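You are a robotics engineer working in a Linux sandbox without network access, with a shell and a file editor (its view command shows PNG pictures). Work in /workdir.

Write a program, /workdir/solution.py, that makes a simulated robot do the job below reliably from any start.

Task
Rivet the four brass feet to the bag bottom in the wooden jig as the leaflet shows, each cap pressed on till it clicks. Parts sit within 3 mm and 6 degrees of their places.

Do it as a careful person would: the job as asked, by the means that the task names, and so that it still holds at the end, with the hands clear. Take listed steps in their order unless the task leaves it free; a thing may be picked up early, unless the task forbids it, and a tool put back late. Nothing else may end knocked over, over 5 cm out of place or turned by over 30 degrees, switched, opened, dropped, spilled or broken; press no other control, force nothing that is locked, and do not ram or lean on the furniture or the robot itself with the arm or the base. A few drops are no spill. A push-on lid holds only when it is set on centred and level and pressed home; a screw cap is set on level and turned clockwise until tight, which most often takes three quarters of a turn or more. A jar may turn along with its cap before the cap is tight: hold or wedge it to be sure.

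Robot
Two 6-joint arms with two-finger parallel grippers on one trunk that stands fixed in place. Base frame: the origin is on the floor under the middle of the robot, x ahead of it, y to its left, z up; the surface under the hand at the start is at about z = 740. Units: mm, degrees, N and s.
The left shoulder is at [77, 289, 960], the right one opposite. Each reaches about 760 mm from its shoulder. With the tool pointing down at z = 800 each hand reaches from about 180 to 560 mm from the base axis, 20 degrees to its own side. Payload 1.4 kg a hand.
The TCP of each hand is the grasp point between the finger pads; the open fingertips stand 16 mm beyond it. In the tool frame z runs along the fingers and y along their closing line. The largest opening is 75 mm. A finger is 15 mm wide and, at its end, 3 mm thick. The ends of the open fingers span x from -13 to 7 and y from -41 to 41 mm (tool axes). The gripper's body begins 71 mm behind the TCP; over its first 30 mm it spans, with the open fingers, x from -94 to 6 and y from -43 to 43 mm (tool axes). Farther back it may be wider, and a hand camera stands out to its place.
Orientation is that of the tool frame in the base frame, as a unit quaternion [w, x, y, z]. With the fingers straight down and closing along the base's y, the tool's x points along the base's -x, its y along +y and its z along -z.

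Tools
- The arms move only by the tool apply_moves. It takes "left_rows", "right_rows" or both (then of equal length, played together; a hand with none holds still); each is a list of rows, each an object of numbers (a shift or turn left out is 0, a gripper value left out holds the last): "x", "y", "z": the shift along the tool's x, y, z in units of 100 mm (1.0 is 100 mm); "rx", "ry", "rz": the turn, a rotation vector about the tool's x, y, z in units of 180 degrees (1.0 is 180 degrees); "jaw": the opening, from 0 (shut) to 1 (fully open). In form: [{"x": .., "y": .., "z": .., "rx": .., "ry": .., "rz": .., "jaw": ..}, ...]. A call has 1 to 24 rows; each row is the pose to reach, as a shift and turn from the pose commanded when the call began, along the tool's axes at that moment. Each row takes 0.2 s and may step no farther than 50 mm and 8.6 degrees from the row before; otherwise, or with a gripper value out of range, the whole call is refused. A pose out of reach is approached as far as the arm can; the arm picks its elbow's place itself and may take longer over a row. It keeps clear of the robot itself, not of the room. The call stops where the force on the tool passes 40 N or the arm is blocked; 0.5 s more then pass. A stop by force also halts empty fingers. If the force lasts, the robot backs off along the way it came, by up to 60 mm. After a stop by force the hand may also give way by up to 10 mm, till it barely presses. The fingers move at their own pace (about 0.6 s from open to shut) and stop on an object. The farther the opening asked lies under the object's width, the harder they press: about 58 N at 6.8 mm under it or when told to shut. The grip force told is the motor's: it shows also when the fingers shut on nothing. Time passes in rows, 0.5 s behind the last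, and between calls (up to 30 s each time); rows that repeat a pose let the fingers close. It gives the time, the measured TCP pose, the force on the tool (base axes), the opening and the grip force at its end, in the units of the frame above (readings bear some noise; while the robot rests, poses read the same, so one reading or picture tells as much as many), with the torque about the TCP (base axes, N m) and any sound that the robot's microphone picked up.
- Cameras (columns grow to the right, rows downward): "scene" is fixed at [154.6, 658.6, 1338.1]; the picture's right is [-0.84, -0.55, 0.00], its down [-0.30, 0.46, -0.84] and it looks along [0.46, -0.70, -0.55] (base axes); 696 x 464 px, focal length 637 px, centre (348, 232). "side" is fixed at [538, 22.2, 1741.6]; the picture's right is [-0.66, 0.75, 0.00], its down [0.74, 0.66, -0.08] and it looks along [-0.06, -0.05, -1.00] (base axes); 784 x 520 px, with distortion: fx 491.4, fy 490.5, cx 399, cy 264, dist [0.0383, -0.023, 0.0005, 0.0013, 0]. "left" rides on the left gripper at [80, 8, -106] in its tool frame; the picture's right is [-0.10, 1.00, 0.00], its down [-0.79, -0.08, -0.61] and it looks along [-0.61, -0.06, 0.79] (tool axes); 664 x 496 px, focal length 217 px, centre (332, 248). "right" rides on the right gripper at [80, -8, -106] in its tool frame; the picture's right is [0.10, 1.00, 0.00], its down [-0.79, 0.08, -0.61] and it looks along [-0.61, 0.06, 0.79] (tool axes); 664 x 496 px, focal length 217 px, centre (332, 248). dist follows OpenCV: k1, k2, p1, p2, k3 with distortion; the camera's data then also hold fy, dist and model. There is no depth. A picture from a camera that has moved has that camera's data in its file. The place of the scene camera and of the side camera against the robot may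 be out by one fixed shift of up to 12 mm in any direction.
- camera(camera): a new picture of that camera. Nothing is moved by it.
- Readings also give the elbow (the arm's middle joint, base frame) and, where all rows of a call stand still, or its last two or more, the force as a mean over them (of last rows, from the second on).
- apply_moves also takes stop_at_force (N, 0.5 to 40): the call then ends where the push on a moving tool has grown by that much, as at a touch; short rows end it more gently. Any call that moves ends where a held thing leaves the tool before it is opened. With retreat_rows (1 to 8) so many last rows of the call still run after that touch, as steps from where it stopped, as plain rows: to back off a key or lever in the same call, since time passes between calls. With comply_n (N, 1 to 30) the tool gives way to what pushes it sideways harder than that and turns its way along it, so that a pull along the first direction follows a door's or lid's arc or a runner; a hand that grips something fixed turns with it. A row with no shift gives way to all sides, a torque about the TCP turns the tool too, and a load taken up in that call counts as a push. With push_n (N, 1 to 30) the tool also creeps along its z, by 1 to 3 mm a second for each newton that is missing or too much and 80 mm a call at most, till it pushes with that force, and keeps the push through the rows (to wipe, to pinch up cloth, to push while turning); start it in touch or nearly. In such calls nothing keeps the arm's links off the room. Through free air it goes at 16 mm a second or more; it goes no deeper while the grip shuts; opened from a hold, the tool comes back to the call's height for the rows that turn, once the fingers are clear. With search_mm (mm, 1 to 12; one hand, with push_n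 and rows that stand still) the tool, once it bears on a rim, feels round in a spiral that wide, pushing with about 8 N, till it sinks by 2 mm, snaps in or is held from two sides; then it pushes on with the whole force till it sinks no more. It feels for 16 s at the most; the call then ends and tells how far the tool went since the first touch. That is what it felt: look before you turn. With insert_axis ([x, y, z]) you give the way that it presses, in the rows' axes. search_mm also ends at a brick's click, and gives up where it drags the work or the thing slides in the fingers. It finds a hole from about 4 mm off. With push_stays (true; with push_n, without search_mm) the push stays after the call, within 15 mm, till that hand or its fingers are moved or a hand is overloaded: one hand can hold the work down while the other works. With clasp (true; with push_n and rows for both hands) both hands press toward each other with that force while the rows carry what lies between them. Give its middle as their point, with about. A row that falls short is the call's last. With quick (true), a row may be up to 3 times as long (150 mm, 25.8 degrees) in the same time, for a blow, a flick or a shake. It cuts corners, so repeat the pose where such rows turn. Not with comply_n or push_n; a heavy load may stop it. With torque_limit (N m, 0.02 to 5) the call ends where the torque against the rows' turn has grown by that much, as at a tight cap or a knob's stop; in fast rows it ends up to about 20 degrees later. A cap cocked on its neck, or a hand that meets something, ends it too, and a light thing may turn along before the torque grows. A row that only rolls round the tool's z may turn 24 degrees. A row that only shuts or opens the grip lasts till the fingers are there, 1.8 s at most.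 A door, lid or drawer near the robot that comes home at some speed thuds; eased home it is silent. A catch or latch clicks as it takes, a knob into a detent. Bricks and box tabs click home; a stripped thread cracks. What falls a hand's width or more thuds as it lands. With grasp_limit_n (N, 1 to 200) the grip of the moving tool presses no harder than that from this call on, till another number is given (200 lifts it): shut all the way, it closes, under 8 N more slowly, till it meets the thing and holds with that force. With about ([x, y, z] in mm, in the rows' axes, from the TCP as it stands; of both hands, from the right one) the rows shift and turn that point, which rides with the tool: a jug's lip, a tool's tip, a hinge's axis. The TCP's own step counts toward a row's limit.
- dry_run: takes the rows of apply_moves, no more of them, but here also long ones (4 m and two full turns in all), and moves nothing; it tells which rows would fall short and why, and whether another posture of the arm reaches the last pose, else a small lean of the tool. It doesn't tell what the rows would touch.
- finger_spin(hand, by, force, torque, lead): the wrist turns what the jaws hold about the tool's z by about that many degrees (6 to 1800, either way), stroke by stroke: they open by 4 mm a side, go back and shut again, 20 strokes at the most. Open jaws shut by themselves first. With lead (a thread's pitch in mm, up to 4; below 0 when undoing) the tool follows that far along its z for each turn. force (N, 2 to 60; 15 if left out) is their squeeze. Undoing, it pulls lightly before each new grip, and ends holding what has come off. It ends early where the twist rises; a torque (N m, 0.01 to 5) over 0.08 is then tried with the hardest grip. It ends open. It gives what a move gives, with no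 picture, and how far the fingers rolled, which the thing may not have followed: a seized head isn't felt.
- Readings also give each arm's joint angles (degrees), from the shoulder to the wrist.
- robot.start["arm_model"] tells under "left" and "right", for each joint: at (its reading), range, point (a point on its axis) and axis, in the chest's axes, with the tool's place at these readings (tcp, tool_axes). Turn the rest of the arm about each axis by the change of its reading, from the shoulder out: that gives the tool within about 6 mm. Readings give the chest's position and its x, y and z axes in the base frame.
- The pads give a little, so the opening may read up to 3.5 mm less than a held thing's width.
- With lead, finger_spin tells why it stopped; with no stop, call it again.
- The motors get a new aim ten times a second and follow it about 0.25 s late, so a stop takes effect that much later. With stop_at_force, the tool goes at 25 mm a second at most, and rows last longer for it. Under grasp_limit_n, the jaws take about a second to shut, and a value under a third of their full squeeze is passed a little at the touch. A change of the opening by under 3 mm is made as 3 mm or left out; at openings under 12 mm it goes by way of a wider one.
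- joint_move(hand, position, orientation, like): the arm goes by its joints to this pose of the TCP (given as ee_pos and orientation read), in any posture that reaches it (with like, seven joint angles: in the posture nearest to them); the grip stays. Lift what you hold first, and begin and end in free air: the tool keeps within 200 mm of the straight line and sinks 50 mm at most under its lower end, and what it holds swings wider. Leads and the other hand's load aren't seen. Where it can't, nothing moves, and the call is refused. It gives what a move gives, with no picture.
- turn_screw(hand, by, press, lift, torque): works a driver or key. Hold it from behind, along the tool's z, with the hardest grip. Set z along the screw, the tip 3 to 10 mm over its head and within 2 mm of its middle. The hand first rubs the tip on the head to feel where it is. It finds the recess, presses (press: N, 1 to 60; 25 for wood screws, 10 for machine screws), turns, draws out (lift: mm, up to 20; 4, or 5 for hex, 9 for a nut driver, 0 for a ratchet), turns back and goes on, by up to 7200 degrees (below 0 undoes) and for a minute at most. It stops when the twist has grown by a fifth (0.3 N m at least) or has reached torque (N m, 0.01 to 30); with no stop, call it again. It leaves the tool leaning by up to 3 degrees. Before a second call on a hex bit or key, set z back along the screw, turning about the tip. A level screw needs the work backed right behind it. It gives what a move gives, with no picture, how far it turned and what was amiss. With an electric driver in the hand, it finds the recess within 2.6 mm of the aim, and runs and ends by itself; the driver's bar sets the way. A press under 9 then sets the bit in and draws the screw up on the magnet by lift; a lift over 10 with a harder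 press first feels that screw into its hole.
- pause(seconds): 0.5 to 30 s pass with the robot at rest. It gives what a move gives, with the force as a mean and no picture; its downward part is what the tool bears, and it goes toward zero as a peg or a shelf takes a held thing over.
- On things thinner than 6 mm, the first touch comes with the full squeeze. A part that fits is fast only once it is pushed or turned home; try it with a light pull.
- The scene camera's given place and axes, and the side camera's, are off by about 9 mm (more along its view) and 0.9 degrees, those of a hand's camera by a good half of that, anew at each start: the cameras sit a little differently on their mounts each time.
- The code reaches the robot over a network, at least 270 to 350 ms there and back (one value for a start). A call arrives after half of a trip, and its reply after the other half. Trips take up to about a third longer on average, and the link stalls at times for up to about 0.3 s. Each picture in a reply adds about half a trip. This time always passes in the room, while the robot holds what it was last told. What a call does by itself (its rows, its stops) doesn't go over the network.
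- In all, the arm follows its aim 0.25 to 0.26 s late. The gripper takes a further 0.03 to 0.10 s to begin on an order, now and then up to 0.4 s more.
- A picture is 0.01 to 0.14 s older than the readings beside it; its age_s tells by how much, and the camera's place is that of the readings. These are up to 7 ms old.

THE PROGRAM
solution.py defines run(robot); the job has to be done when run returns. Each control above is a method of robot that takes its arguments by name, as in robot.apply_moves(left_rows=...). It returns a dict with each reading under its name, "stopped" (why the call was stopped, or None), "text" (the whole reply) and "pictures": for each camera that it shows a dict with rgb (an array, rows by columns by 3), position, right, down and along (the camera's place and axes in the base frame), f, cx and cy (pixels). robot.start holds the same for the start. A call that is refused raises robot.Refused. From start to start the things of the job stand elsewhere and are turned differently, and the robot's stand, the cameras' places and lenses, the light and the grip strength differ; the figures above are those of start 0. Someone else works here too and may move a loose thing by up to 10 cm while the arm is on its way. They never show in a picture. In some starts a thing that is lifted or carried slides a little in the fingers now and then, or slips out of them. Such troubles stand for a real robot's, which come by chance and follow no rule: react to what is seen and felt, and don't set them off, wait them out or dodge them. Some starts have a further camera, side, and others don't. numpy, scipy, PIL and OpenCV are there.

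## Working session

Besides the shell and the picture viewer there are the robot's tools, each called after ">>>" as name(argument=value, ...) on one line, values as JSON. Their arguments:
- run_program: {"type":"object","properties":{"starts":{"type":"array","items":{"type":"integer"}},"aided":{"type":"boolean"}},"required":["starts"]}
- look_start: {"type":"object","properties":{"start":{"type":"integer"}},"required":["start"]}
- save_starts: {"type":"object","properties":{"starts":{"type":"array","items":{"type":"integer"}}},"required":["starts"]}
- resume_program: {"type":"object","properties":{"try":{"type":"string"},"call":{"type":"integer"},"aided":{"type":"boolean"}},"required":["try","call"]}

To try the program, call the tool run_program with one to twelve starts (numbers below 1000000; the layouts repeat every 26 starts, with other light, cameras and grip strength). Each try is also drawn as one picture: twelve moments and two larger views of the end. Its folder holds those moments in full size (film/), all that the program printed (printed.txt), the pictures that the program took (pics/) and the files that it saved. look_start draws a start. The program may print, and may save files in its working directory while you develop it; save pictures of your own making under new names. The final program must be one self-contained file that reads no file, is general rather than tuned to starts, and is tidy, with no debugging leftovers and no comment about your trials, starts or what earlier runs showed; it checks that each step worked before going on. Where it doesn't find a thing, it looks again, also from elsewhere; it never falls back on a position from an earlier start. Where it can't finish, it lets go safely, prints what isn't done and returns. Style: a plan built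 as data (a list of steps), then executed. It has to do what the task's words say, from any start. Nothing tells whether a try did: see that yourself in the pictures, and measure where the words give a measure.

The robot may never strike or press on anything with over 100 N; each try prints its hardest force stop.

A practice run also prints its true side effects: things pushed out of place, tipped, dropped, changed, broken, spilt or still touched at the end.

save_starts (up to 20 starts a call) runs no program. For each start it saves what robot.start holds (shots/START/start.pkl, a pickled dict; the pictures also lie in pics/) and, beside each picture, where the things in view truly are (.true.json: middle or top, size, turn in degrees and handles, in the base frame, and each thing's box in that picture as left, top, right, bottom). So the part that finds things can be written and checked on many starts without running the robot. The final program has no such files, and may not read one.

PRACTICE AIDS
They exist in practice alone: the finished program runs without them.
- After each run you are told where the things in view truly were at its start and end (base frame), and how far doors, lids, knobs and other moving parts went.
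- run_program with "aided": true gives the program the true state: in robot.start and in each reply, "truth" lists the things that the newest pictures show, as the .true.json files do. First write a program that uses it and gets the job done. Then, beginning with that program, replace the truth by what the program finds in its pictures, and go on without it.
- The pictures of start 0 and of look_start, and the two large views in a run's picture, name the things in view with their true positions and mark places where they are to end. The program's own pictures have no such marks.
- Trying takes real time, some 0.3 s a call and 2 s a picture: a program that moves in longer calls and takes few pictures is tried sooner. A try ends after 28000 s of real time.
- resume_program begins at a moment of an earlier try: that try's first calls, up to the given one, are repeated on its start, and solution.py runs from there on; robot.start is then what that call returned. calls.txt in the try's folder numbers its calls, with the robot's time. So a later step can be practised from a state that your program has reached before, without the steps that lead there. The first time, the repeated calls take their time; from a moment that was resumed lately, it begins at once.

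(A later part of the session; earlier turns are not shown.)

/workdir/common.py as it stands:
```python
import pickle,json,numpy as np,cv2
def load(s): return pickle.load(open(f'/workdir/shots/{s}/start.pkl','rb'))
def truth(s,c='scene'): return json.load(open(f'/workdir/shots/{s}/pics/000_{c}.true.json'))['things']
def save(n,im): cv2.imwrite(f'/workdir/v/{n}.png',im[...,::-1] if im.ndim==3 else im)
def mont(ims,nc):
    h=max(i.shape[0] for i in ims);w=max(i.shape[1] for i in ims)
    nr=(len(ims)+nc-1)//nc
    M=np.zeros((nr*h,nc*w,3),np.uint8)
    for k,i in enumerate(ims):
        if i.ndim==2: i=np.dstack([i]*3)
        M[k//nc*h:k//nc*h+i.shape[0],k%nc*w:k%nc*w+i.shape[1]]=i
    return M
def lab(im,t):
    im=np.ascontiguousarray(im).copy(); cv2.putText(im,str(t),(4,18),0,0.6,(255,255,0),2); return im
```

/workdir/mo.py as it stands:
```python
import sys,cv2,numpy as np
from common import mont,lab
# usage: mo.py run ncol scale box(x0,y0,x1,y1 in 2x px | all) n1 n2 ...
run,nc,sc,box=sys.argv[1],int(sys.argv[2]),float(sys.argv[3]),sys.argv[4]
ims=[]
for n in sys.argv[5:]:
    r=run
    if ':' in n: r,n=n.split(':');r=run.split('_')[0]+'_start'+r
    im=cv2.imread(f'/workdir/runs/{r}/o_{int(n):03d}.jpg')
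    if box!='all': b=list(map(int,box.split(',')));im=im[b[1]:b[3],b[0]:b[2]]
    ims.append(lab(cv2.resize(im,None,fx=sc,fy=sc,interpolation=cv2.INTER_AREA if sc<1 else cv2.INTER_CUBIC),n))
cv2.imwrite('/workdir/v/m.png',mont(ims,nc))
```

```bash
cd /workdir; grep -v '^ *cam ' runs/020_start7/log.txt | cut -c1-330 | sed -n '48,260p'
```

```text
  look #49 anchored
    fit foot [ 499.3 -119.   763.5] d[ 0.2   0.05  0.03 -0.01 -0.   -0.  ] share 0.47 n34
    fit foot [ 498.5 -119.4  756.4] d[-0.55 -0.27 -7.06  2.48 -9.71 -0.06] share 0.65 n31
    load at [ 498.5 -119.4  756.4] tilt 10.0 grip [ 3.74 -0.37 42.38]
  !! glide Trouble('the right arm does not reach')
  !! put Trouble('the right arm does not reach')
 PUT foot at [392.  -52.4 740.4]
  look #51 anchored
    fit foot [394.6 -50.3 758.9] d[ 0.58  0.36  0.02 -0.06  0.09  0.  ] share 0.45 n31
    fit foot [395.1 -49.8 763.3] d[ 1.09  0.86  4.44 -7.64 12.94  0.03] share 0.80 n35
    load at [395.1 -49.8 763.3] tilt 15.1 grip [ 2.75 -0.17 37.83]
  glide #52 t105 F[0. 0. 0.] w4.6 g34 to [388.7 -54.2 785.1] err [-1.56 -0.82 -0.85 -0.07  0.33  0.15]
  look #53 anchored
    fit foot [389.6 -53.3 746.9] d[-0.09  0.07  0.    0.03 -0.08 -0.  ] share 0.63 n35
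    fit foot [388.4 -54.2 750.1] d[-1.24 -0.78  3.22  3.06 -5.19 -0.02] share 0.82 n34
    load at [388.4 -54.2 750.1] tilt 5.5 grip [ 3.67 -0.21 34.42]
  glide #54 t108 F[-1. -0.  0.] w4.6 g33 to [393.1 -51.6 778. ] err [-0.07  0.63  0.95 -0.21 -0.31 -0.05]
  glide #55 t109 F[-0. -0.  1.] w4.6 g33 to [393.1 -51.6 773. ] err [-0.55  0.54  2.29  0.15 -0.32 -0.02]
  look #56 anchored
    fit foot [391.7 -51.2 741.1] d[ 0.01 -0.11 -0.06  0.02 -0.02  0.  ] share 0.82 n34
    load at [391.7 -51.2 741.1] tilt 0.2 grip [ 3.72 -0.32 34.47]
 nudge #58 t113 F[ 0. -1. -0.] w17.7 g0 30 -> [392.34 -50.75 802.67]
 CALL #59 t114 F[-0. -0.  0.] w17.7 g0 {'position': [365.7, -24.5, 803.4]} [] [365.3, -24.7, 802.6]
 liftoff lag [0.12 0.34 0.22 0.16 0.14 0.12] droop [ 0.06  0.03  0.12 -0.02  0.   -0.01]
 RECOVER #59 Trouble('the right arm does not reach')
  nudge #60 t115 F[ 1.  0. -0.] w17.7 g0 30 -> [391.82 -51.04 829.77]
  CALL #61 t116 F[ 1. -0.  0.] w17.7 g0 {'position': [365.2, -25.2, 830.7]} [] [365.2, -24.9, 830.4]
  liftoff lag [0.12 0.34 0.22 0.16 0.14 0.12] droop [ 0.06  0.03  0.12 -0.02  0.   -0.01]
 TRUTH [('tom panel', [545.0, -16.0, 755.0], -91.0, 0), ('stiffener', [632.0, -17.0, 756.0], -91.0, 0), (' bag foot', [500.0, 265.0, 754.0], 12.0, 0), (' bag foot', [311.0, 65.0, 754.0], -176.0, 0), (' bag foot', [366.0, -27.0, 755.0], 137.0, 1), (' bag foot', [572.0, 145.0, 754.0], -158.0, 0), ('rivet cap', [540.0, -192.0, 746.
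 loose [([599.0, 117.0, 740.0], 0), ([530.0, 238.0, 740.0], 0), ([338.0, 42.0, 740.0], 0), ([392.0, -51.0, 741.0], 0)]
 TAKE right foot at [392. -51. 741.] cost 1.7 lean5 roll-0 yaw45 grip [ 2.8  0.  34.4] q [42. 47. 86. 42. 89. -6.]
  look #63 anchored
    fit foot [391.2 -51.  741.1] d[-0.51  0.2  -0.    0.    0.    0.  ] share 0.93 n40
  glide #64 t122 F[ 0. -1. -0.] w25.6 g0 to [390.9 -51.1 789.6] err [-0.22 -0.76 -0.54 -0.06  0.    0.01]
  look #65 
    fit foot [391.1 -51.6 741.1] d[-0.05 -0.58 -0.    0.   -0.    0.  ] share 0.93 n42
  glide #66 t125 F[1. 1. 0.] w25.6 g0 to [390.8 -51.7 775.6] err [ 0.5  -0.05  0.47 -0.06  0.01 -0.12]
  CALL #67 t126 F[-1. -2. -0.] w4.5 g48 {'grasp_limit_n': 30.0} [] [365.7, -24.1, 776.9]
  look #68 anchored
    fit foot [391.9 -51.  741.7] d[0.37 0.18 0.05 0.03 0.01 0.  ] share 0.74 n34
    load at [391.9 -51.  741.7] tilt 0.2 grip [ 3.54 -0.14 35.11]
 glide #69 t128 F[-0.  0. -0.] w4.6 g33 to [392.  -50.5 799. ] err [ 1.3   0.39  0.48  0.22 -0.21  0.09]
 look #70 anchored
   fit foot [392.8 -50.1 764.3] d[ 0.12  0.06 -0.02  0.04 -0.03  0.  ] share 0.88 n34
   load at [392.8 -50.1 764.3] tilt 0.3 grip [ 3.41 -0.18 35.15]
 PUT foot at [ 500.2 -120.5  750.2]
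  look #72 anchored
    fit foot [ 498.6 -121.7  775.5] d[ 0.56  0.34  0.1  -0.02  0.02 -0.  ] share 0.62 n34
    fit foot [ 500.  -120.7  770.7] d[ 2.04  1.28 -4.64 -4.8   8.78 -0.06] share 0.63 n35
    load at [ 498.6 -121.7  775.5] tilt 0.3 grip [ 2.75 -0.15 35.1 ]
  glide #73 t134 F[-0. -1.  0.] w4.6 g34 to [ 499.8 -120.4  798.2] err [-3.08 -2.02 -1.7  -0.44  0.71 -0.23]
  look #74 anchored
    fit foot [ 495.7 -122.8  761.4] d[-0.82 -0.61 -0.24  0.03 -0.03 -0.  ] share 0.40 n35
    fit foot [ 496.4 -122.4  754.5] d[-0.14 -0.19 -7.06  4.82 -8.8   0.02] share 0.76 n21
    load at [ 496.4 -122.4  754.5] tilt 9.2 grip [ 3.47 -0.23 42.13]
  !! glide Trouble('the right arm does not reach')
  !! put Trouble('the right arm does not reach')
 PUT foot at [391.9 -51.  741.7]
  look #76 anchored
    fit foot [391.8 -51.  762. ] d[ 0.31  0.25  0.01 -0.04  0.05 -0.  ] share 0.42 n31
    fit foot [392.7 -50.4 765.7] d[ 1.14  0.87  3.65 -7.51 12.99 -0.05] share 0.77 n35
    load at [392.7 -50.4 765.7] tilt 15.2 grip [ 2.39 -0.06 38.36]
  glide #77 t141 F[ 2. -0. -0.] w4.6 g33 to [388.1 -52.9 786.9] err [1.17 1.73 1.21 0.06 0.34 0.05]
  look #78 anchored
    fit foot [392.4 -49.5 750.2] d[-0.05  0.08  0.01  0.03 -0.08  0.  ] share 0.74 n34
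    load at [392.4 -49.5 750.2] tilt 0.2 grip [ 2.39  0.03 38.35]
  glide #79 t143 F[ 0. -1. -0.] w4.6 g34 to [388.2 -53.  782.9] err [ 1.29  0.79  1.2   0.27 -0.13 -0.09]
  glide #80 t144 F[0. 0. 0.] w4.6 g34 to [388.2 -53.  782.9] err [-1.11 -0.59  0.12  0.18  0.2   0.03]
  glide #81 t145 F[-0. -0. -0.] w4.6 g33 to [388.2 -53.  782.9] err [ 0.05  0.24 -0.19 -0.1  -0.13  0.12]
  glide #82 t147 F[-2. -2.  1.] w4.6 g33 to [388.2 -53.  777.9] err [ 0.91  0.13 -0.93  0.12  0.07 -0.05]
  look #83 anchored
    fit foot [391.7 -49.4 738.9] d[-0.15 -0.03 -0.03  0.04 -0.09  0.  ] share 0.65 n34
    fit foot [390.1 -50.6 743.6] d[-1.73 -1.27  4.68  4.99 -8.56  0.02] share 0.72 n32
    load at [391.7 -49.4 738.9] tilt 0.1 grip [ 2.53  0.08 38.36]
 nudge #85 t150 F[-0.  0.  0.] w17.7 g0 30 -> [389.65 -49.97 804.27]
 nudge #86 t152 F[ 1.  0. -1.] w17.7 g0 4 -> [389.51 -50.48 807.44]
 CALL #87 t153 F[-0.  0. -0.] w17.7 g0 {'position': [362.9, -23.7, 808.1]} [] [362.7, -24.1, 807.8]
 liftoff lag [0.11 0.43 0.22 0.24 0.16 0.11] droop [-0.07 -0.12  0.39 -0.07 -0.05 -0.06]
 RECOVER #87 Trouble('the right arm does not reach')
  nudge #88 t155 F[-0. -0. -0.] w17.7 g0 30 -> [387.56 -51.88 833.54]
  CALL #89 t156 F[-1.  0. -0.] w17.7 g0 {'position': [361.0, -25.5, 834.4]} [] [361.2, -25.6, 834.2]
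  liftoff lag [0.11 0.43 0.22 0.24 0.16 0.11] droop [-0.07 -0.12  0.39 -0.07 -0.05 -0.06]
 TRUTH [('tom panel', [545.0, -16.0, 755.0], -91.0, 0), ('stiffener', [632.0, -17.0, 756.0], -91.0, 0), (' bag foot', [500.0, 265.0, 754.0], 12.0, 0), (' bag foot', [311.0, 65.0, 754.0], -176.0, 0), (' bag foot', [364.0, -27.0, 755.0], 122.0, 5), (' bag foot', [572.0, 145.0, 754.0], -158.0, 0), ('rivet cap', [540.0, -192.0, 746.
 loose [([599.0, 117.0, 740.0], 0), ([530.0, 238.0, 740.0], 0), ([338.0, 42.0, 740.0], 0), ([392.0, -49.0, 739.0], 0)]
 TAKE right foot at [392. -49. 739.] cost 1.7 lean5 roll-0 yaw45 grip [ 2.8  0.  34.4] q [42. 47. 85. 42. 88. -6.]
  look #91 anchored
    fit foot [391.2 -49.2 738.9] d[-0.5   0.16 -0.    0.   -0.    0.  ] share 0.90 n40
  glide #92 t162 F[-0. -1.  0.] w25.6 g0 to [391.  -49.3 787.4] err [ 1.59  0.72 -0.07  0.08 -0.19 -0.05]
  look #93 
    fit foot [391.9 -49.8 738.9] d[ 0.68 -0.53  0.   -0.   -0.   -0.  ] share 0.93 n42
  glide #94 t164 F[0. 1. 0.] w25.6 g0 to [391.7 -49.9 773.4] err [-0.14  0.18  1.44  0.08 -0.19 -0.01]
  CALL #95 t166 F[3. 2. 1.] w4.6 g49 {'grasp_limit_n': 30.0} [] [364.1, -22.8, 775.0]
  look #96 anchored
    fit foot [391.3 -48.4 739. ] d[ 0.52  0.4   0.11  0.03 -0.01  0.  ] share 0.65 n31
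    fit foot [391.3 -48.5 740.3] d[ 0.52  0.28  1.46  4.19 -4.14  0.03] share 0.70 n30
    load at [391.3 -48.4 739. ] tilt 0.3 grip [ 1.5  -0.08 35.53]
 glide #97 t168 F[-0. -1. -0.] w4.6 g34 to [390.  -49.3 796.5] err [ 0.37 -0.14  0.6   0.04  0.03  0.11]
 look #98 anchored
   fit foot [391.3 -47.7 761.8] d[ 0.03  0.12  0.    0.02 -0.03  0.  ] share 0.73 n30
   load at [391.3 -47.7 761.8] tilt 0.4 grip [ 1.39 -0.02 35.54]
 PUT foot at [ 500.2 -120.5  750.2]
  look #100 anchored
    fit foot [ 502.7 -119.5  772.4] d[ 0.49  0.32  0.11 -0.02  0.01 -0.  ] share 0.66 n29
    load at [ 502.7 -119.5  772.4] tilt 0.2 grip [ 0.8   0.02 35.48]
  glide #101 t173 F[ 1.  0. -0.] w4.6 g33 to [ 498.  -121.6  798.4] err [ 2.24  1.06  0.01  0.22 -0.29 -0.12]
  look #102 anchored
    fit foot [ 502.7 -118.9  763.3] d[ 0.26  0.15  0.06 -0.    0.01 -0.  ] share 0.61 n28
    fit foot [ 497.3 -122.   757.1] d[-5.14 -2.95 -6.14 -2.8   5.14 -0.01] share 0.89 n38
    load at [ 497.3 -122.   757.1] tilt 5.6 grip [ 7.3  -0.07 41.01]
  glide #103 t176 F[ 1.  0. -0.] w4.6 g33 to [ 499.4 -120.7  800.7] err [-1.01  0.59 -0.77  0.14  0.02  0.09]
  glide #104 t177 F[3. 1. 0.] w4.6 g33 to [ 499.4 -120.7  800.7] err [-1.43 -0.07 -0.57  0.    0.1   0.08]
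  glide #105 t178 F[-0.  0. -0.] w4.6 g33 to [ 499.4 -120.7  800.7] err [-1.44 -0.22 -0.87 -0.01  0.21 -0.02]
  glide #106 t179 F[-1.  0. -1.] w4.6 g33 to [ 499.4 -120.7  800.7] err [-0.17  0.6   2.3   0.    0.1   0.08]
  glide #107 t182 F[ 1.  1. -1.] w4.6 g32 to [ 499.4 -120.7  789.9] err [-1.69 -0.49  0.3  -0.02  0.2   0.09]
  look #108 anchored
    fit foot [ 498.  -120.7  748.7] d[-0.   -0.18 -0.09  0.04 -0.03 -0.  ] share 0.73 n26
    load at [ 498.  -120.7  748.7] tilt 0.3 grip [ 7.41 -0.23 41.08]
 nudge #110 t185 F[ 1. -0. -1.] w17.7 g0 30 -> [ 497.05 -120.95  818.04]
 CALL #111 t186 F[ 0.  0. -0.] w17.7 g0 {'position': [472.7, -94.1, 818.3]} [] [472.9, -94.5, 817.8]
 liftoff lag [0.12 0.4  0.17 0.15 0.15 0.1 ] droop [-0.11 -0.01  0.18 -0.13 -0.09 -0.05]
 confirm
  look #113 anchored
  look #115 anchored
    fit foot [ 499.7 -120.6  751.1] d[-0.5  -0.11  0.89 -0.3   0.06  0.  ] share 0.83 n66
    fit foot [ 499.2 -120.7  752. ] d[-0.96 -0.2   1.78 -0.14  0.29  0.  ] share 0.83 n65
 CONFIRMED foot [-0.5  -0.11  0.89] tilt 0.3
== stand foot 2 in its pocket #115
 loose [([599.0, 117.0, 740.0], 0), ([530.0, 238.0, 740.0], 0), ([338.0, 42.0, 740.0], 0)]
 TAKE left foot at [338.  42. 740.] cost 1.6 lean5 roll-0 yaw-45 grip [ 2.8  0.  34.4] q [ 47.  32. 112.  25.  92.   1.]
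  look #118 anchored
    fit foot [338.8  43.  740. ] d[ 0.71  1.27 -0.   -0.   -0.    0.  ] share 1.00 n41
  glide #119 t207 F[1. 1. 0.] w25.6 g0 to [338.7  43.2 788.5] err [0.47 0.34 0.71 0.15 0.1  0.1 ]
  look #120 
    fit foot [338.5  42.4 740. ] d[-0.29 -0.6  -0.   -0.   -0.    0.  ] share 0.91 n44
  glide #121 t209 F[ 1. -0. -0.] w25.6 g0 to [338.4  42.6 774.5] err [-0.67  0.11  0.61  0.17  0.07  0.03]
  CALL #122 t210 F[-1.  1.  0.] w4.6 g49 {'grasp_limit_n': 30.0} [] [305.0, 44.9, 775.6]
  look #123 anchored
    fit foot [338.4  42.  740.2] d[ 0.   -0.26  0.04 -0.05 -0.09 -0.  ] share 0.85 n33
    load at [338.4  42.  740.2] tilt 0.3 grip [ 2.08 -0.18 35.  ]
 glide #124 t213 F[ 2. -1. -0.] w4.6 g34 to [337.7  42.7 797.3] err [ 1.06 -1.42 -0.27 -0.07 -0.05  0.03]
 look #125 anchored
   fit foot [340.   40.4 761.9] d[ 0.03 -0.1  -0.02 -0.09 -0.1  -0.  ] share 0.97 n33
   load at [340.   40.4 761.9] tilt 0.4 grip [ 1.99 -0.22 35.03]
 PUT foot at [502.9  29.5 750.2]
  look #127 anchored
    fit foot [503.6  29.2 776.4] d[-0.82  0.51 -0.22 -0.04 -0.07 -0.  ] share 0.29 n34
    fit foot [505.4  28.  770.2] d[  1.04  -0.66  -6.45  -7.72 -12.83  -0.01] share 0.73 n22
    load at [505.4  28.  770.2] tilt 14.8 grip [ 1.27 -0.26 41.55]
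  !! glide Trouble('the left arm does not reach')
  !! put Trouble('the left arm does not reach')
 PUT foot at [338.4  42.  740.2]
  look #129 anchored
    fit foot [344.5  40.8 762.7] d[ 0.4  -0.44 -0.02  0.07  0.07  0.  ] share 0.62 n21
    fit foot [345.4  39.6 764.2] d[ 1.31 -1.64  1.48 10.57 10.66 -0.  ] share 0.74 n34
    load at [344.5  40.8 762.7] tilt 1.0 grip [ 0.68 -0.29 41.47]
  glide #130 t223 F[ 2. -1. -1.] w4.6 g33 to [344.1  36.6 788. ] err [ 0.55 -0.63 -0.78  0.2  -0.07 -0.07]
  look #131 anchored
    fit foot [340.2  41.5 746.7] d[ 0.14 -0.14 -0.01  0.03  0.03  0.  ] share 0.57 n21
    fit foot [341.7  40.1 748.6] d[ 1.57 -1.59  1.91  4.23  4.27  0.03] share 0.63 n30
    load at [340.2  41.5 746.7] tilt 0.3 grip [ 0.48 -0.29 41.45]
  glide #132 t225 F[-1.  1. -0.] w4.6 g33 to [343.9  36.7 784. ] err [ 0.18 -1.12  1.08  0.26 -0.05 -0.05]
  glide #133 t226 F[0. 0. 0.] w4.6 g33 to [343.9  36.7 784. ] err [-0.74 -0.6  -1.21 -0.06  0.09  0.07]
  glide #134 t228 F[-0.  0. -0.] w4.6 g33 to [343.9  36.7 784. ] err [ 0.49 -1.25  0.54 -0.2   0.04  0.19]
  glide #135 t229 F[-0.  0.  0.] w4.6 g34 to [343.9  36.7 784. ] err [ 0.34 -0.49 -1.26 -0.22  0.03  0.16]
  glide #136 t230 F[ 0. -1.  1.] w4.6 g33 to [343.9  36.7 779. ] err [-0.08  0.39  1.15  0.06 -0.22  0.01]
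  look #137 anchored
    fit foot [339.1  42.1 739.6] d[-0.09  0.07 -0.   -0.01 -0.01 -0.  ] share 0.62 n21
    fit foot [340.5  40.7 742.3] d[ 1.27 -1.28  2.7   4.24  4.28  0.04] share 0.67 n30
    load at [339.1  42.1 739.6] tilt 0.6 grip [ 0.59 -0.31 41.47]
 nudge #139 t234 F[-0. -1.  0.] w17.7 g0 30 -> [343.45  37.6  807.88]
 CALL #140 t235 F[-1.  0.  1.] w17.7 g0 {'position': [309.4, 41.5, 802.7]} [] [309.3, 41.5, 802.4]
 liftoff lag [0.05 0.28 0.14 0.05 0.15 0.08] droop [-0.08  0.16 -0.29  0.07 -0.14 -0.05]
 RECOVER #140 Trouble('the left arm does not reach')
  nudge #141 t237 F[-0. -1.  0.] w17.7 g0 30 -> [342.91  37.93 833.58]
  CALL #142 t238 F[-0.  1. -0.] w17.7 g0 {'position': [308.6, 41.9, 828.5]} [] [308.3, 41.9, 828.0]
  liftoff lag [0.05 0.28 0.14 0.05 0.15 0.08] droop [-0.08  0.16 -0.29  0.07 -0.14 -0.05]
 TRUTH [('tom panel', [545.0, -16.0, 755.0], -91.0, 0), ('stiffener', [632.0, -17.0, 756.0], -91.0, 0), (' bag foot', [500.0, 265.0, 754.0], 12.0, 0), (' bag foot', [314.0, 62.0, 760.0], -175.0, 15), (' bag foot', [476.0, -95.0, 764.0], 113.0, 0), (' bag foot', [572.0, 145.0, 754.0], -158.0, 0), ('rivet cap', [540.0, -192.0, 746
 loose [([599.0, 117.0, 740.0], 0), ([530.0, 238.0, 740.0], 0), ([339.0, 42.0, 740.0], 1)]
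 TAKE left foot at [339.  42. 740.] cost 1.6 lean5 roll0 yaw-45 grip [ 2.8  0.  34.4] q [ 47.  32. 112.  24.  92.   1.]
  look #144 anchored
    fit foot [338.1  44.3 739.6] d[-1.04  2.17 -0.   -0.    0.   -0.  ] share 0.98 n41
  glide #145 t244 F[-1.  0.  1.] w25.6 g0 to [337.6  44.5 788.1] err [-0.45  0.95  0.25  0.12 -0.21 -0.12]
  look #146 
    fit foot [338.2  44.9 739.6] d[ 0.12  0.63 -0.   -0.   -0.   -0.  ] share 0.93 n44
  glide #147 t246 F[ 0. -0.  0.] w25.6 g0 to [337.7  45.1 774.1] err [-0.86  0.57  0.04  0.11 -0.23 -0.11]
  CALL #148 t248 F[1. 0. 2.] w4.6 g49 {'grasp_limit_n': 30.0} [] [302.9, 46.7, 774.8]
  look #149 anchored
    fit foot [338.6  44.2 739.6] d[-0.07 -0.13  0.01 -0.03 -0.05 -0.  ] share 0.87 n30
    load at [338.6  44.2 739.6] tilt 0.7 grip [ 0.93 -0.14 34.4 ]
 glide #150 t250 F[-1. -1.  0.] w4.6 g33 to [336.8  45.7 795.9] err [-1.02  1.35 -0.98  0.02  0.04 -0.03]
 look #151 anchored
   fit foot [338.1  45.1 760.6] d[-0.   -0.16  0.01 -0.06 -0.07 -0.  ] share 0.93 n30
   load at [338.1  45.1 760.6] tilt 0.8 grip [ 0.82 -0.25 34.39]
 PUT foot at [502.9  29.5 750.2]
  look #153 anchored
    fit foot [503.   27.3 776.2] d[ 0.68 -0.45  0.17  0.03  0.04  0.  ] share 0.56 n25
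    fit foot [503.6  27.  769.2] d[  1.27  -0.76  -6.88  -7.87 -12.8   -0.07] share 0.65 n20
    load at [503.   27.3 776.2] tilt 0.1 grip [-0.   -0.28 34.29]
  glide #154 t256 F[ 1. -1.  0.] w4.6 g33 to [500.5  31.1 797.2] err [-0.07 -0.19 -0.8  -0.09 -0.01  0.04]
  look #155 anchored
    fit foot [503.2  29.2 762.5] d[ 0.21 -0.19  0.05  0.01  0.    0.  ] share 0.62 n24
    fit foot [501.5  30.3 756.5] d[-1.45  0.9  -5.99 -5.26 -8.7  -0.04] share 0.88 n33
    load at [501.5  30.3 756.5] tilt 10.2 grip [ 2.19 -0.28 40.12]
  !! glide Trouble('the left arm does not reach')
  !! put Trouble('the left arm does not reach')
 PUT foot at [338.6  44.2 739.6]
  look #157 anchored
    fit foot [342.4  45.1 761.9] d[ 0.41 -0.39  0.02  0.07  0.07  0.  ] share 0.28 n32
    fit foot [343.8  43.3 765.1] d[ 1.88 -2.15  3.28  7.02  7.16  0.1 ] share 0.87 n31
    load at [343.8  43.3 765.1] tilt 9.4 grip [-0.38 -0.47 36.61]
  glide #158 t263 F[-0.  1. -0.] w4.6 g33 to [336.   46.9 783. ] err [-0.58  1.11 -0.79  0.13 -0.09 -0.05]
  look #159 anchored
    fit foot [338.3  45.7 745.4] d[-0.01 -0.09 -0.01 -0.06 -0.06 -0.  ] share 0.94 n31
```

```bash
cd /workdir; python mo.py 020_start7 3 1.0 400,200,1000,700 43 45 47 49 51 53
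```

```text
(no output)
```

View /workdir/v/m.png

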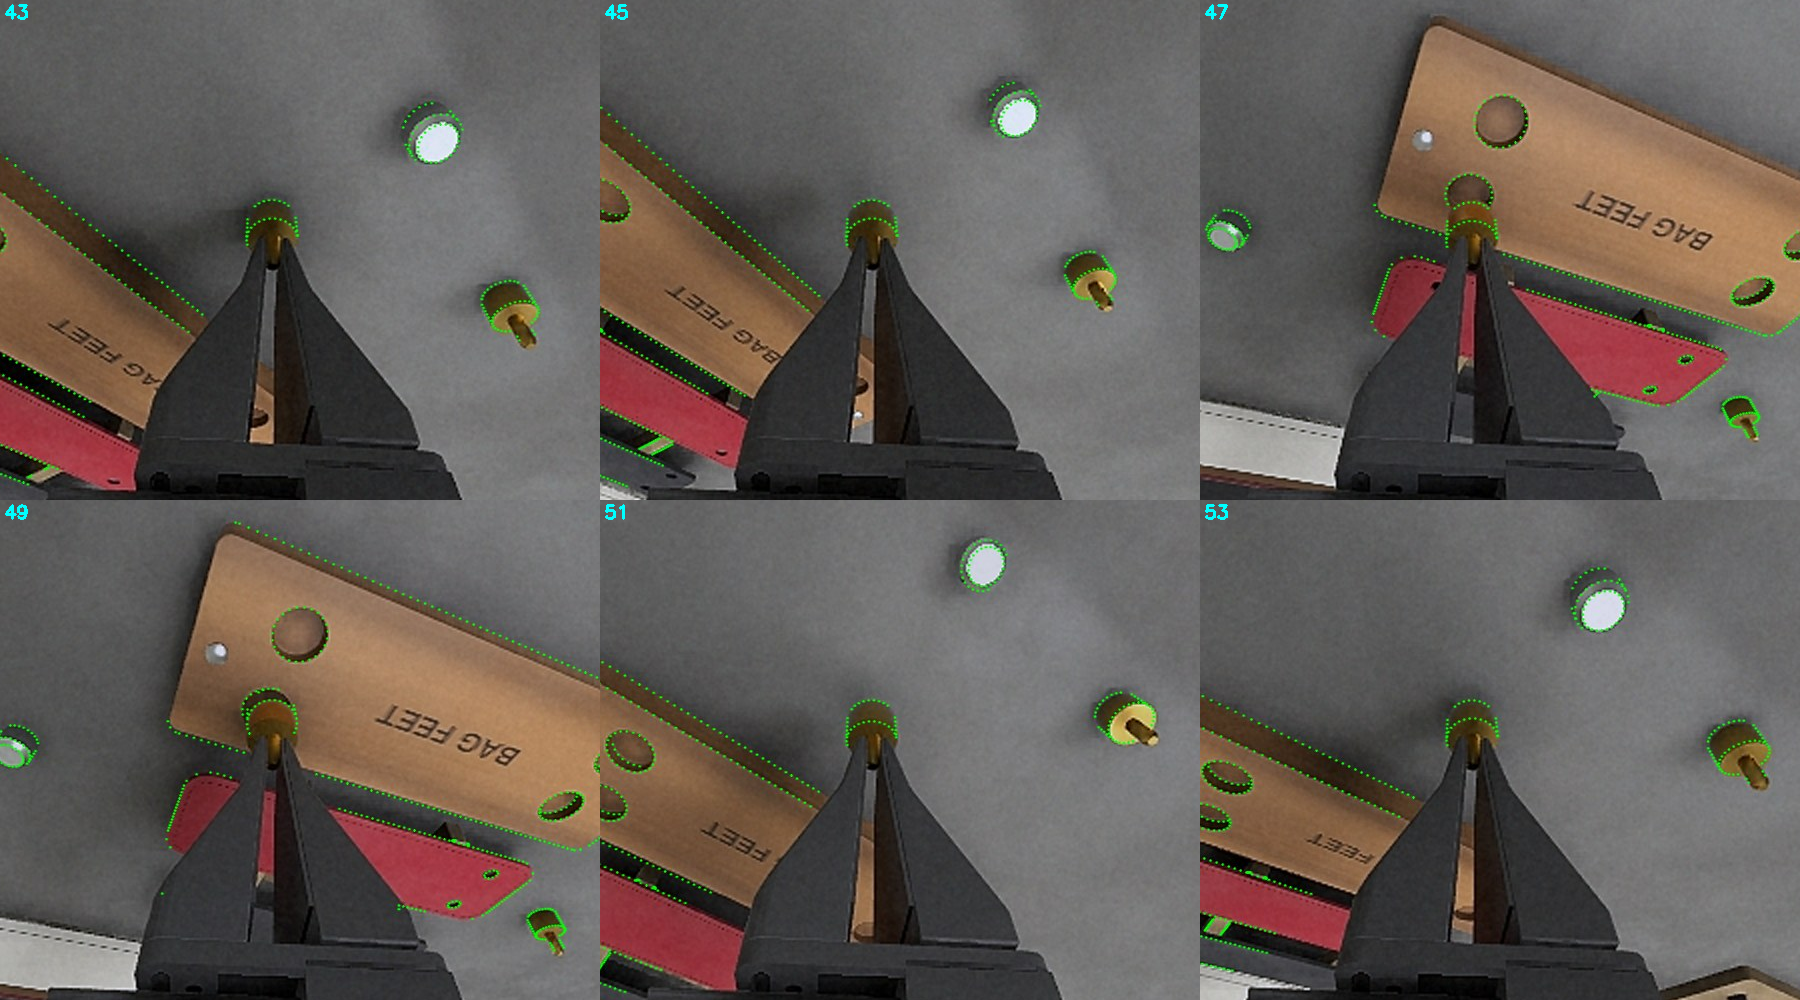

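```bash
cd /workdir; grep -v '^ *cam ' runs/020_start3/log.txt | grep -v -e '^ *glide' -e '^ *look' -e liftoff -e nudge -e "'position'" | cut -c1-420 | sed -n '14,200p'
```

```text
    fit foot [404.4 206.2 740.8] d[ 0.49 -0.17  0.25  0.01  0.01  0.  ] share 0.95 n44
    load at [404.4 206.2 740.8] tilt 0.3 grip [12.57 -0.03 33.48]
   fit foot [404.7 205.9 763.1] d[ 0.15 -0.04 -0.05 -0.01 -0.05 -0.  ] share 1.00 n44
   load at [404.7 205.9 763.1] tilt 0.5 grip [12.46 -0.04 33.6 ]
 PUT foot at [468.6 -81.2 750.2]
    fit foot [470.5 -79.  774.9] d[ 0.09 -0.04 -0.08 -0.02 -0.01 -0.  ] share 0.80 n44
    load at [470.5 -79.  774.9] tilt 0.4 grip [12.42 -0.   33.72]
    fit foot [468.5 -80.3 762.9] d[ 0.24 -0.47  0.34  0.03  0.01 -0.  ] share 0.65 n43
    load at [468.5 -80.3 762.9] tilt 0.3 grip [11.82 -0.18 33.67]
    fit foot [468.4 -81.1 754.5] d[-0.72  0.88 -0.86 -0.07 -0.04 -0.  ] share 0.73 n44
    load at [468.4 -81.1 754.5] tilt 0.2 grip [13.23 -0.06 33.84]
    fit foot [468.7 -81.7 760. ] d[ 0.37 -0.47  0.41  0.04  0.04 -0.  ] share 0.66 n44
    load at [468.7 -81.7 760. ] tilt 0.2 grip [12.51 -0.13 33.78]
    fit foot [472.7 -86.5 756.8] d[ 0.15 -0.36  0.26  0.01 -0.    0.  ] share 0.71 n42
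    load at [472.7 -86.5 756.8] tilt 0.9 grip [12.07 -0.28 33.75]
  CALL #60 t133 F[1. 0. 9.] w4.7 g29 {'push_n': 8.0, 'search_mm': 4.0, 'insert_axis': [0.45, 0.03, 0.89]} ['the left tool went since the first touch: [-0.2, -0.4, -2.2]'] [481.0, -89.1, 778.7]
    fit foot [479.8 -92.2 756.4] d[-0.46  0.49 -0.89 -0.03 -0.02 -0.  ] share 0.77 n44
    load at [479.8 -92.2 756.4] tilt 13.7 grip [13.17 -0.28 33.92]
    fit foot [467.5 -80.9 760.9] d[-0.11  0.01 -0.06 -0.01 -0.02 -0.  ] share 0.50 n44
    fit foot [470.3 -83.3 751.9] d[  2.59  -2.39  -9.1  -10.71 -10.83  -0.02] share 0.62 n34
    load at [467.5 -80.9 760.9] tilt 0.3 grip [13.28 -0.36 33.93]
    fit foot [468.9 -82.  754.1] d[-0.87  0.84 -0.89 -0.06 -0.06 -0.  ] share 0.58 n45
    fit foot [476.6 -89.8 748.1] d[  6.87  -6.89  -6.91 -10.52 -10.69  -0.05] share 0.52 n27
    load at [468.9 -82.  754.1] tilt 0.3 grip [14.77 -0.37 34.08]
  CALL #74 t169 F[-2.  1.  9.] w4.7 g29 {'push_n': 8.0, 'search_mm': 4.0, 'insert_axis': [0.45, 0.02, 0.89]} ['the left tool went since the first touch: [1.0, -1.4, -5.4]'] [477.6, -85.1, 776.3]
    fit foot [472.6 -84.4 749. ] d[ 0.08  0.02  0.   -0.    0.02 -0.  ] share 0.41 n29
    fit foot [478.2 -90.  748.5] d[  5.69  -5.55  -0.42 -10.52 -10.73  -0.16] share 0.52 n25
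    load at [472.6 -84.4 749. ] tilt 5.8 grip [14.74 -0.3  34.11]
 confirm
    fit foot [467.9 -80.6 750.6] d[-0.79  0.6   0.45 -0.39  0.01 -0.  ] share 0.91 n76
    fit foot [467.7 -80.5 750.7] d[-0.91  0.76  0.51 -0.03  0.27 -0.  ] share 0.88 n76
 CONFIRMED foot [-0.79  0.6   0.45] tilt 0.4
== stand foot 2 in its pocket #83
 loose [([492.0, 145.0, 740.0], 0), ([559.0, 190.0, 740.0], 0), ([566.0, 128.0, 740.0], 0)]
 TAKE left foot at [492. 145. 740.] cost 2.0 lean10 roll0 yaw-15 grip [ 4.6  0.  34.6] q [20. 60. 62. 52. 90.  5.]
    fit foot [491.4 145.2 740. ] d[-0.2  -0.31 -0.    0.   -0.    0.  ] share 0.95 n41
    fit foot [491.1 144.9 740. ] d[-0.27 -0.23 -0.   -0.   -0.    0.  ] share 0.95 n44
  CALL #89 t194 F[ 2. -1.  0.] w4.5 g51 {'grasp_limit_n': 30.0} [] [501.5, 135.9, 773.6]
    fit foot [492.8 145.1 740.1] d[ 1.02 -0.35  0.28  0.03  0.06  0.  ] share 0.67 n36
    load at [492.8 145.1 740.1] tilt 0.0 grip [ 4.76 -0.07 34.97]
   fit foot [493.5 145.1 762.7] d[ 0.14 -0.12  0.01  0.01 -0.03 -0.  ] share 0.75 n36
   load at [493.5 145.1 762.7] tilt 0.2 grip [ 4.6  -0.15 34.99]
 PUT foot at [467.   68.8 750.2]
    fit foot [469.8  68.3 776.1] d[ 0.5  -0.28  0.14  0.02  0.02 -0.  ] share 0.51 n35
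    fit foot [470.7  67.9 768.8] d[  1.4   -0.74  -7.11  -7.43 -13.1    0.  ] share 0.55 n31
    load at [469.8  68.3 776.1] tilt 0.3 grip [ 4.01 -0.15 34.95]
    fit foot [468.4  68.7 762.9] d[ 0.32 -0.2   0.09  0.01  0.01  0.  ] share 0.56 n34
    fit foot [464.3  70.9 760.4] d[-3.82  2.09 -2.4  -4.93 -8.69  0.  ] share 0.77 n35
    load at [464.3  70.9 760.4] tilt 10.2 grip [ 8.71 -0.21 36.55]
  !! glide Trouble('the left arm does not reach')
  !! put Trouble('the left arm does not reach')
 PUT foot at [492.8 145.1 740.1]
    fit foot [493.  145.3 761.3] d[ 0.24  0.32  0.05 -0.05  0.04 -0.  ] share 0.29 n35
    fit foot [495.  148.9 762.8] d[ 2.27  3.86  1.61 -5.22  3.05 -0.01] share 0.80 n35
    load at [495.  148.9 762.8] tilt 5.9 grip [ 4.24 -0.23 34.93]
    fit foot [492.4 144.  749.7] d[ 0.02  0.12 -0.03 -0.01  0.    0.  ] share 0.69 n35
    load at [492.4 144.  749.7] tilt 0.5 grip [ 4.12 -0.19 34.97]
    fit foot [492.  144.7 739.9] d[-0.03 -0.13 -0.04 -0.    0.   -0.  ] share 0.60 n35
    fit foot [492.4 145.3 739.2] d[ 0.33  0.54 -0.76  2.55 -1.48  0.  ] share 0.59 n34
    load at [492.  144.7 739.9] tilt 0.2 grip [ 4.25 -0.22 35.  ]
 RECOVER #107 Trouble('the left arm does not reach')
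 TRUTH [('tom panel', [560.0, -20.0, 755.0], -90.0, 0), ('stiffener', [647.0, -20.0, 756.0], -90.0, 0), (' bag foot', [502.0, 131.0, 755.0], -29.0, 4), (' bag foot', [569.0, 175.0, 754.0], 4.0, 0), (' bag foot', [475.0, -94.0, 764.0], -146.0, 0), (' bag foot', [576.0, 114.0, 754.0], 144.0, 0), ('rivet cap', [415.0, -226.0, 746.0], -37.0, 0), ('rivet cap', [511.0, -275.0, 746.0], -3.0, 0), ('rivet cap', [626.0, -171.0
 loose [([492.0, 145.0, 740.0], 0), ([559.0, 190.0, 740.0], 0), ([566.0, 128.0, 740.0], 0)]
 TAKE left foot at [492. 145. 740.] cost 2.0 lean10 roll-0 yaw-15 grip [ 4.6  0.  34.6] q [20. 60. 62. 52. 90.  5.]
    fit foot [491.2 143.1 739.9] d[-0.75 -1.59 -0.   -0.   -0.    0.  ] share 0.95 n42
    fit foot [491.2 143.3 739.9] d[ 0.01  0.25 -0.   -0.   -0.    0.  ] share 0.95 n44
  CALL #118 t236 F[ 4. -1.  0.] w4.5 g50 {'grasp_limit_n': 30.0} [] [499.8, 132.6, 773.0]
    fit foot [491.6 142.6 739.8] d[ 0.3  -0.23  0.08  0.01 -0.02  0.  ] share 0.75 n36
    load at [491.6 142.6 739.8] tilt 0.2 grip [ 4.6  -0.15 34.86]
   fit foot [492.7 141.9 760.3] d[ 0.13 -0.13  0.02  0.01 -0.02  0.  ] share 0.66 n35
   load at [492.7 141.9 760.3] tilt 0.2 grip [ 4.44 -0.24 34.86]
 PUT foot at [467.   68.8 750.2]
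    fit foot [467.5  67.8 775. ] d[ 0.64 -0.38  0.21  0.02  0.04 -0.  ] share 0.47 n34
    fit foot [468.2  67.5 767.7] d[  1.3   -0.7   -7.09  -7.36 -13.16   0.01] share 0.56 n32
    load at [467.5  67.8 775. ] tilt 0.1 grip [ 3.68 -0.25 34.78]
    fit foot [467.7  68.  762.2] d[ 0.18 -0.08  0.03  0.    0.   -0.  ] share 0.50 n34
    fit foot [466.4  68.9 755.3] d[-1.11  0.85 -6.84 -4.95 -8.78  0.01] share 0.77 n35
    load at [466.4  68.9 755.3] tilt 10.3 grip [ 6.26 -0.05 41.27]
  !! glide Trouble('the left arm does not reach')
  !! put Trouble('the left arm does not reach')
 PUT foot at [491.6 142.6 739.8]
  CALL #126 t249 F[ 2. -1. -1.] w0.0 g43 {} ['stopped in row 19 (left hand): the held thing left the tool; the commanded pose is now the measured one'] [503.7, 138.3, 796.8]
  !! put Lost('the foot is not where it was')
 RECOVER #126 Lost('the foot is not where it was')
 TRUTH [('tom panel', [560.0, -20.0, 755.0], -90.0, 0), ('stiffener', [647.0, -20.0, 756.0], -90.0, 0), (' bag foot', [475.0, 55.0, 777.0], -44.0, 0), (' bag foot', [569.0, 175.0, 754.0], 4.0, 0), (' bag foot', [475.0, -94.0, 764.0], -146.0, 0), (' bag foot', [576.0, 114.0, 754.0], 144.0, 0), ('rivet cap', [415.0, -226.0, 746.0], -37.0, 0), ('rivet cap', [511.0, -275.0, 746.0], -3.0, 0), ('rivet cap', [626.0, -171.0,
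   fit foot [816.  163.1 740. ] d[ 2.02 13.07  0.   -0.    0.    0.  ] share 0.14 n59
   fit cap [801.9 145.3 740. ] d[-12.07  -4.73  -0.    -0.    -0.    -0.  ] share 0.30 n33
   fit foot [756.  373.9 740. ] d[-7.96 -0.14 -0.    0.    0.   -0.  ] share 0.17 n120
   fit cap [764.  376.4 740. ] d[ 0.01  2.43  0.   -0.   -0.    0.  ] share 0.56 n116
   fit foot [623. -73. 740.] d[13.05  3.04 -0.   -0.    0.    0.  ] share 0.28 n32
   fit cap [614.4 -62.5 740. ] d[ 4.42 13.52 -0.   -0.   -0.   -0.  ] share 0.50 n42
   fit foot [532.9 -77.  740. ] d[10.89 -8.99  0.    0.    0.    0.  ] share 0.62 n26
   fit cap [522.1 -56.1 740. ] d[ 0.09 11.88  0.    0.    0.    0.  ] share 0.32 n38
   fit foot [532.4   0.9 740. ] d[12.43 -5.08  0.    0.    0.    0.  ] share 0.34 n32
   fit cap [532.8   2.  740. ] d[12.76 -3.95  0.   -0.    0.    0.  ] share 0.40 n30
 loose [([559.0, 190.0, 740.0], 0), ([566.0, 128.0, 740.0], 0), ([484.0, 125.0, 740.0], 0)]
 TAKE left foot at [484. 125. 740.] cost 2.0 lean10 roll0 yaw-30 grip [ 4.6  0.  34.6] q [23. 59. 62. 52. 88. -7.]
    fit foot [484.1 124.3 740. ] d[ 0.25 -0.56  0.    0.    0.    0.  ] share 0.67 n42
    fit foot [484.4 125.1 740. ] d[0.21 0.81 0.   0.   0.   0.  ] share 0.70 n44
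  CALL #144 t283 F[-4.  1.  0.] w0.3 g0 {'grasp_limit_n': 30.0} [] [492.3, 117.4, 773.5]
  !! take Lost('the foot is not where it was')
 RECOVER #144 Lost('the foot is not where it was')
 TRUTH [('tom panel', [560.0, -20.0, 755.0], -90.0, 0), ('stiffener', [647.0, -20.0, 756.0], -90.0, 0), (' bag foot', [492.0, 106.0, 749.0], -18.0, 90), (' bag foot', [569.0, 175.0, 754.0], 4.0, 0), (' bag foot', [475.0, -94.0, 764.0], -146.0, 0), (' bag foot', [576.0, 114.0, 754.0], 144.0, 0), ('rivet cap', [415.0, -226.0, 746.0], -37.0, 0), ('rivet cap', [511.0, -275.0, 746.0], -3.0, 0), ('rivet cap', [626.0, -171.
   fit foot [821.1 162.4 740. ] d[ 5.06 10.44 -0.   -0.    0.    0.  ] share 0.17 n59
   fit cap [803.8 147.1 740. ] d[-12.2   -4.89  -0.     0.    -0.     0.  ] share 0.44 n32
   fit foot [533.3 -78.6 740. ] d[11.31  5.45 -0.   -0.    0.    0.  ] share 0.59 n22
   fit cap [534.9 -81.8 740. ] d[12.9   2.19 -0.   -0.   -0.   -0.  ] share 0.62 n16
   fit foot [623.  -71.9 740. ] d[13.02  4.08 -0.   -0.   -0.    0.  ] share 0.18 n28
   fit cap [614.6 -62.5 740. ] d[ 4.58 13.5  -0.   -0.   -0.   -0.  ] share 0.33 n46
   fit foot [532.1   1.  740. ] d[12.08 -3.05  0.    0.    0.    0.  ] share 0.24 n33
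   fit cap [533.    1.2 740. ] d[12.98 -2.83 -0.   -0.    0.   -0.  ] share 0.36 n28
 loose [([559.0, 190.0, 740.0], 0), ([566.0, 128.0, 740.0], 0), ([481.0, 124.0, 740.0], 0)]
 TAKE left foot at [481. 124. 740.] cost 2.0 lean10 roll0 yaw-30 grip [ 4.6  0.  34.6] q [23. 59. 63. 52. 88. -6.]
    fit foot [482.3 123.4 740. ] d[ 1.28 -0.41  0.    0.    0.    0.  ] share 0.69 n42
    fit foot [482.1 123.7 740. ] d[-0.16  0.25  0.    0.    0.    0.  ] share 0.73 n44
  CALL #165 t319 F[-2.  1.  0.] w0.0 g5 {'grasp_limit_n': 30.0} [] [490.3, 117.3, 772.8]
  !! take Lost('the foot is not where it was')
 RECOVER #165 Lost('the foot is not where it was')
 TRUTH [('tom panel', [560.0, -20.0, 755.0], -90.0, 0), ('stiffener', [647.0, -20.0, 756.0], -90.0, 0), (' bag foot', [490.0, 105.0, 749.0], -17.0, 90), (' bag foot', [569.0, 175.0, 754.0], 4.0, 0), (' bag foot', [475.0, -94.0, 764.0], -146.0, 0), (' bag foot', [576.0, 114.0, 754.0], 144.0, 0), ('rivet cap', [415.0, -226.0, 746.0], -37.0, 0), ('rivet cap', [511.0, -275.0, 746.0], -3.0, 0), ('rivet cap', [626.0, -171.
   fit foot [752.9 371.1 740. ] d[-1.06 -2.92 -0.    0.   -0.    0.  ] share 0.09 n120
   fit cap [757.2 374.2 740. ] d[ 3.24  0.18  0.   -0.    0.    0.  ] share 0.43 n116
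   fit foot [810.  161.3 740. ] d[-1.97  9.32 -0.   -0.    0.    0.  ] share 0.12 n59
   fit cap [815.4 161.2 740. ] d[ 3.38  9.17  0.   -0.    0.    0.  ] share 0.39 n59
   fit foot [532.7 -85.6 740. ] d[10.65 -1.64  0.   -0.    0.    0.  ] share 0.55 n31
   fit cap [534.1 -82.1 740. ] d[12.08  1.92  0.    0.    0.    0.  ] share 0.58 n19
   fit foot [532.4   2.1 740. ] d[12.43 -5.86  0.   -0.    0.    0.  ] share 0.55 n33
   fit cap [533.   4. 740.] d[13.01 -4.01 -0.   -0.    0.   -0.  ] share 0.44 n27
 loose [([559.0, 190.0, 740.0], 0), ([566.0, 128.0, 740.0], 0), ([482.0, 124.0, 740.0], 0)]
 TAKE left foot at [482. 124. 740.] cost 2.0 lean10 roll0 yaw-30 grip [ 4.6  0.  34.6] q [23. 59. 63. 52. 88. -6.]
    fit foot [481.8 123.6 740. ] d[-0.   -0.13  0.    0.   -0.    0.  ] share 0.71 n42
    fit foot [482.  123.9 740. ] d[0.23 0.29 0.   0.   0.   0.  ] share 0.73 n44
  CALL #184 t352 F[1. 0. 0.] w0.0 g10 {'grasp_limit_n': 30.0} [] [492.1, 115.8, 773.2]
  !! take Lost('the foot is not where it was')
 RECOVER #184 Lost('the foot is not where it was')
 TRUTH [('tom panel', [560.0, -20.0, 755.0], -90.0, 0), ('stiffener', [647.0, -20.0, 756.0], -90.0, 0), (' bag foot', [489.0, 105.0, 749.0], -19.0, 90), (' bag foot', [569.0, 175.0, 754.0], 4.0, 0), (' bag foot', [475.0, -94.0, 764.0], -146.0, 0), (' bag foot', [576.0, 114.0, 754.0], 144.0, 0), ('rivet cap', [415.0, -226.0, 746.0], -37.0, 0), ('rivet cap', [511.0, -275.0, 746.0], -3.0, 0), ('rivet cap', [626.0, -171.
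   fit foot [818.  161.9 740. ] d[-0.    9.91  0.   -0.    0.   -0.  ] share 0.16 n58
   fit cap [825.  145.1 740. ] d[ 7.   -6.88 -0.   -0.    0.   -0.  ] share 0.35 n34
   fit foot [744.9 373.8 740. ] d[-11.08  -0.24   0.    -0.     0.     0.  ] share 0.11 n120
   fit cap [755.2 373.6 740. ] d[-0.8  -0.38  0.   -0.    0.    0.  ] share 0.45 n116
   fit foot [533.6 -86.2 740. ] d[11.61 -6.22 -0.    0.   -0.   -0.  ] share 0.44 n27
   fit cap [534.6 -85.3 740. ] d[12.6  -5.26 -0.    0.   -0.   -0.  ] share 0.60 n20
   fit foot [531.9  15.9 740. ] d[11.89  3.94 -0.    0.    0.   -0.  ] share 0.42 n31
   fit cap [520.1  26.9 740. ] d[ 0.08 14.93 -0.   -0.    0.   -0.  ] share 0.38 n86
   fit foot [419.1  93.1 740. ] d[13.06  7.08  0.    0.    0.    0.  ] share 0.32 n38
   fit cap [416.9  93.6 740. ] d[10.86  7.63 -0.    0.   -0.   -0.  ] share 0.48 n52
 loose [([559.0, 190.0, 740.0], 0), ([566.0, 128.0, 740.0], 0), ([482.0, 124.0, 740.0], 0)]
 TAKE left foot at [482. 124. 740.] cost 2.0 lean10 roll0 yaw-30 grip [ 4.6  0.  34.6] q [23. 59. 63. 52. 88. -6.]
    fit foot [481.9 123.4 740. ] d[ 0.26 -0.16  0.    0.    0.    0.  ] share 0.67 n42
    fit foot [481.6 123.5 740. ] d[-0.32  0.11  0.    0.    0.    0.  ] share 0.70 n44
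  CALL #201 t383 F[-3.  2.  0.] w0.0 g8 {'grasp_limit_n': 30.0} [] [490.6, 115.5, 773.0]
  !! take Lost('the foot is not where it was')
 RECOVER #201 Lost('the foot is not where it was')
 TRUTH [('tom panel', [560.0, -20.0, 755.0], -90.0, 0), ('stiffener', [647.0, -20.0, 756.0], -90.0, 0), (' bag foot', [489.0, 105.0, 749.0], -19.0, 90), (' bag foot', [569.0, 175.0, 754.0], 4.0, 0), (' bag foot', [475.0, -94.0, 764.0], -146.0, 0), (' bag foot', [576.0, 114.0, 754.0], 144.0, 0), ('rivet cap', [415.0, -226.0, 746.0], -37.0, 0), ('rivet cap', [511.0, -275.0, 746.0], -3.0, 0), ('rivet cap', [626.0, -171.
== take the hands clear #205
TRUTH [('tom panel', [560.0, -20.0, 755.0], -90.0, 0), ('stiffener', [647.0, -20.0, 756.0], -90.0, 0), (' bag foot', [489.0, 105.0, 749.0], -19.0, 90), (' bag foot', [569.0, 175.0, 754.0], 4.0, 0), (' bag foot', [475.0, -94.0, 764.0], -146.0, 0), (' bag foot', [576.0, 114.0, 754.0], 144.0, 0), ('rivet cap', [415.0, -226.0, 746.0], -37.0, 0), ('rivet cap', [511.0, -275.0, 746.0], -3.0, 0), ('rivet cap', [626.0, -171.0
```

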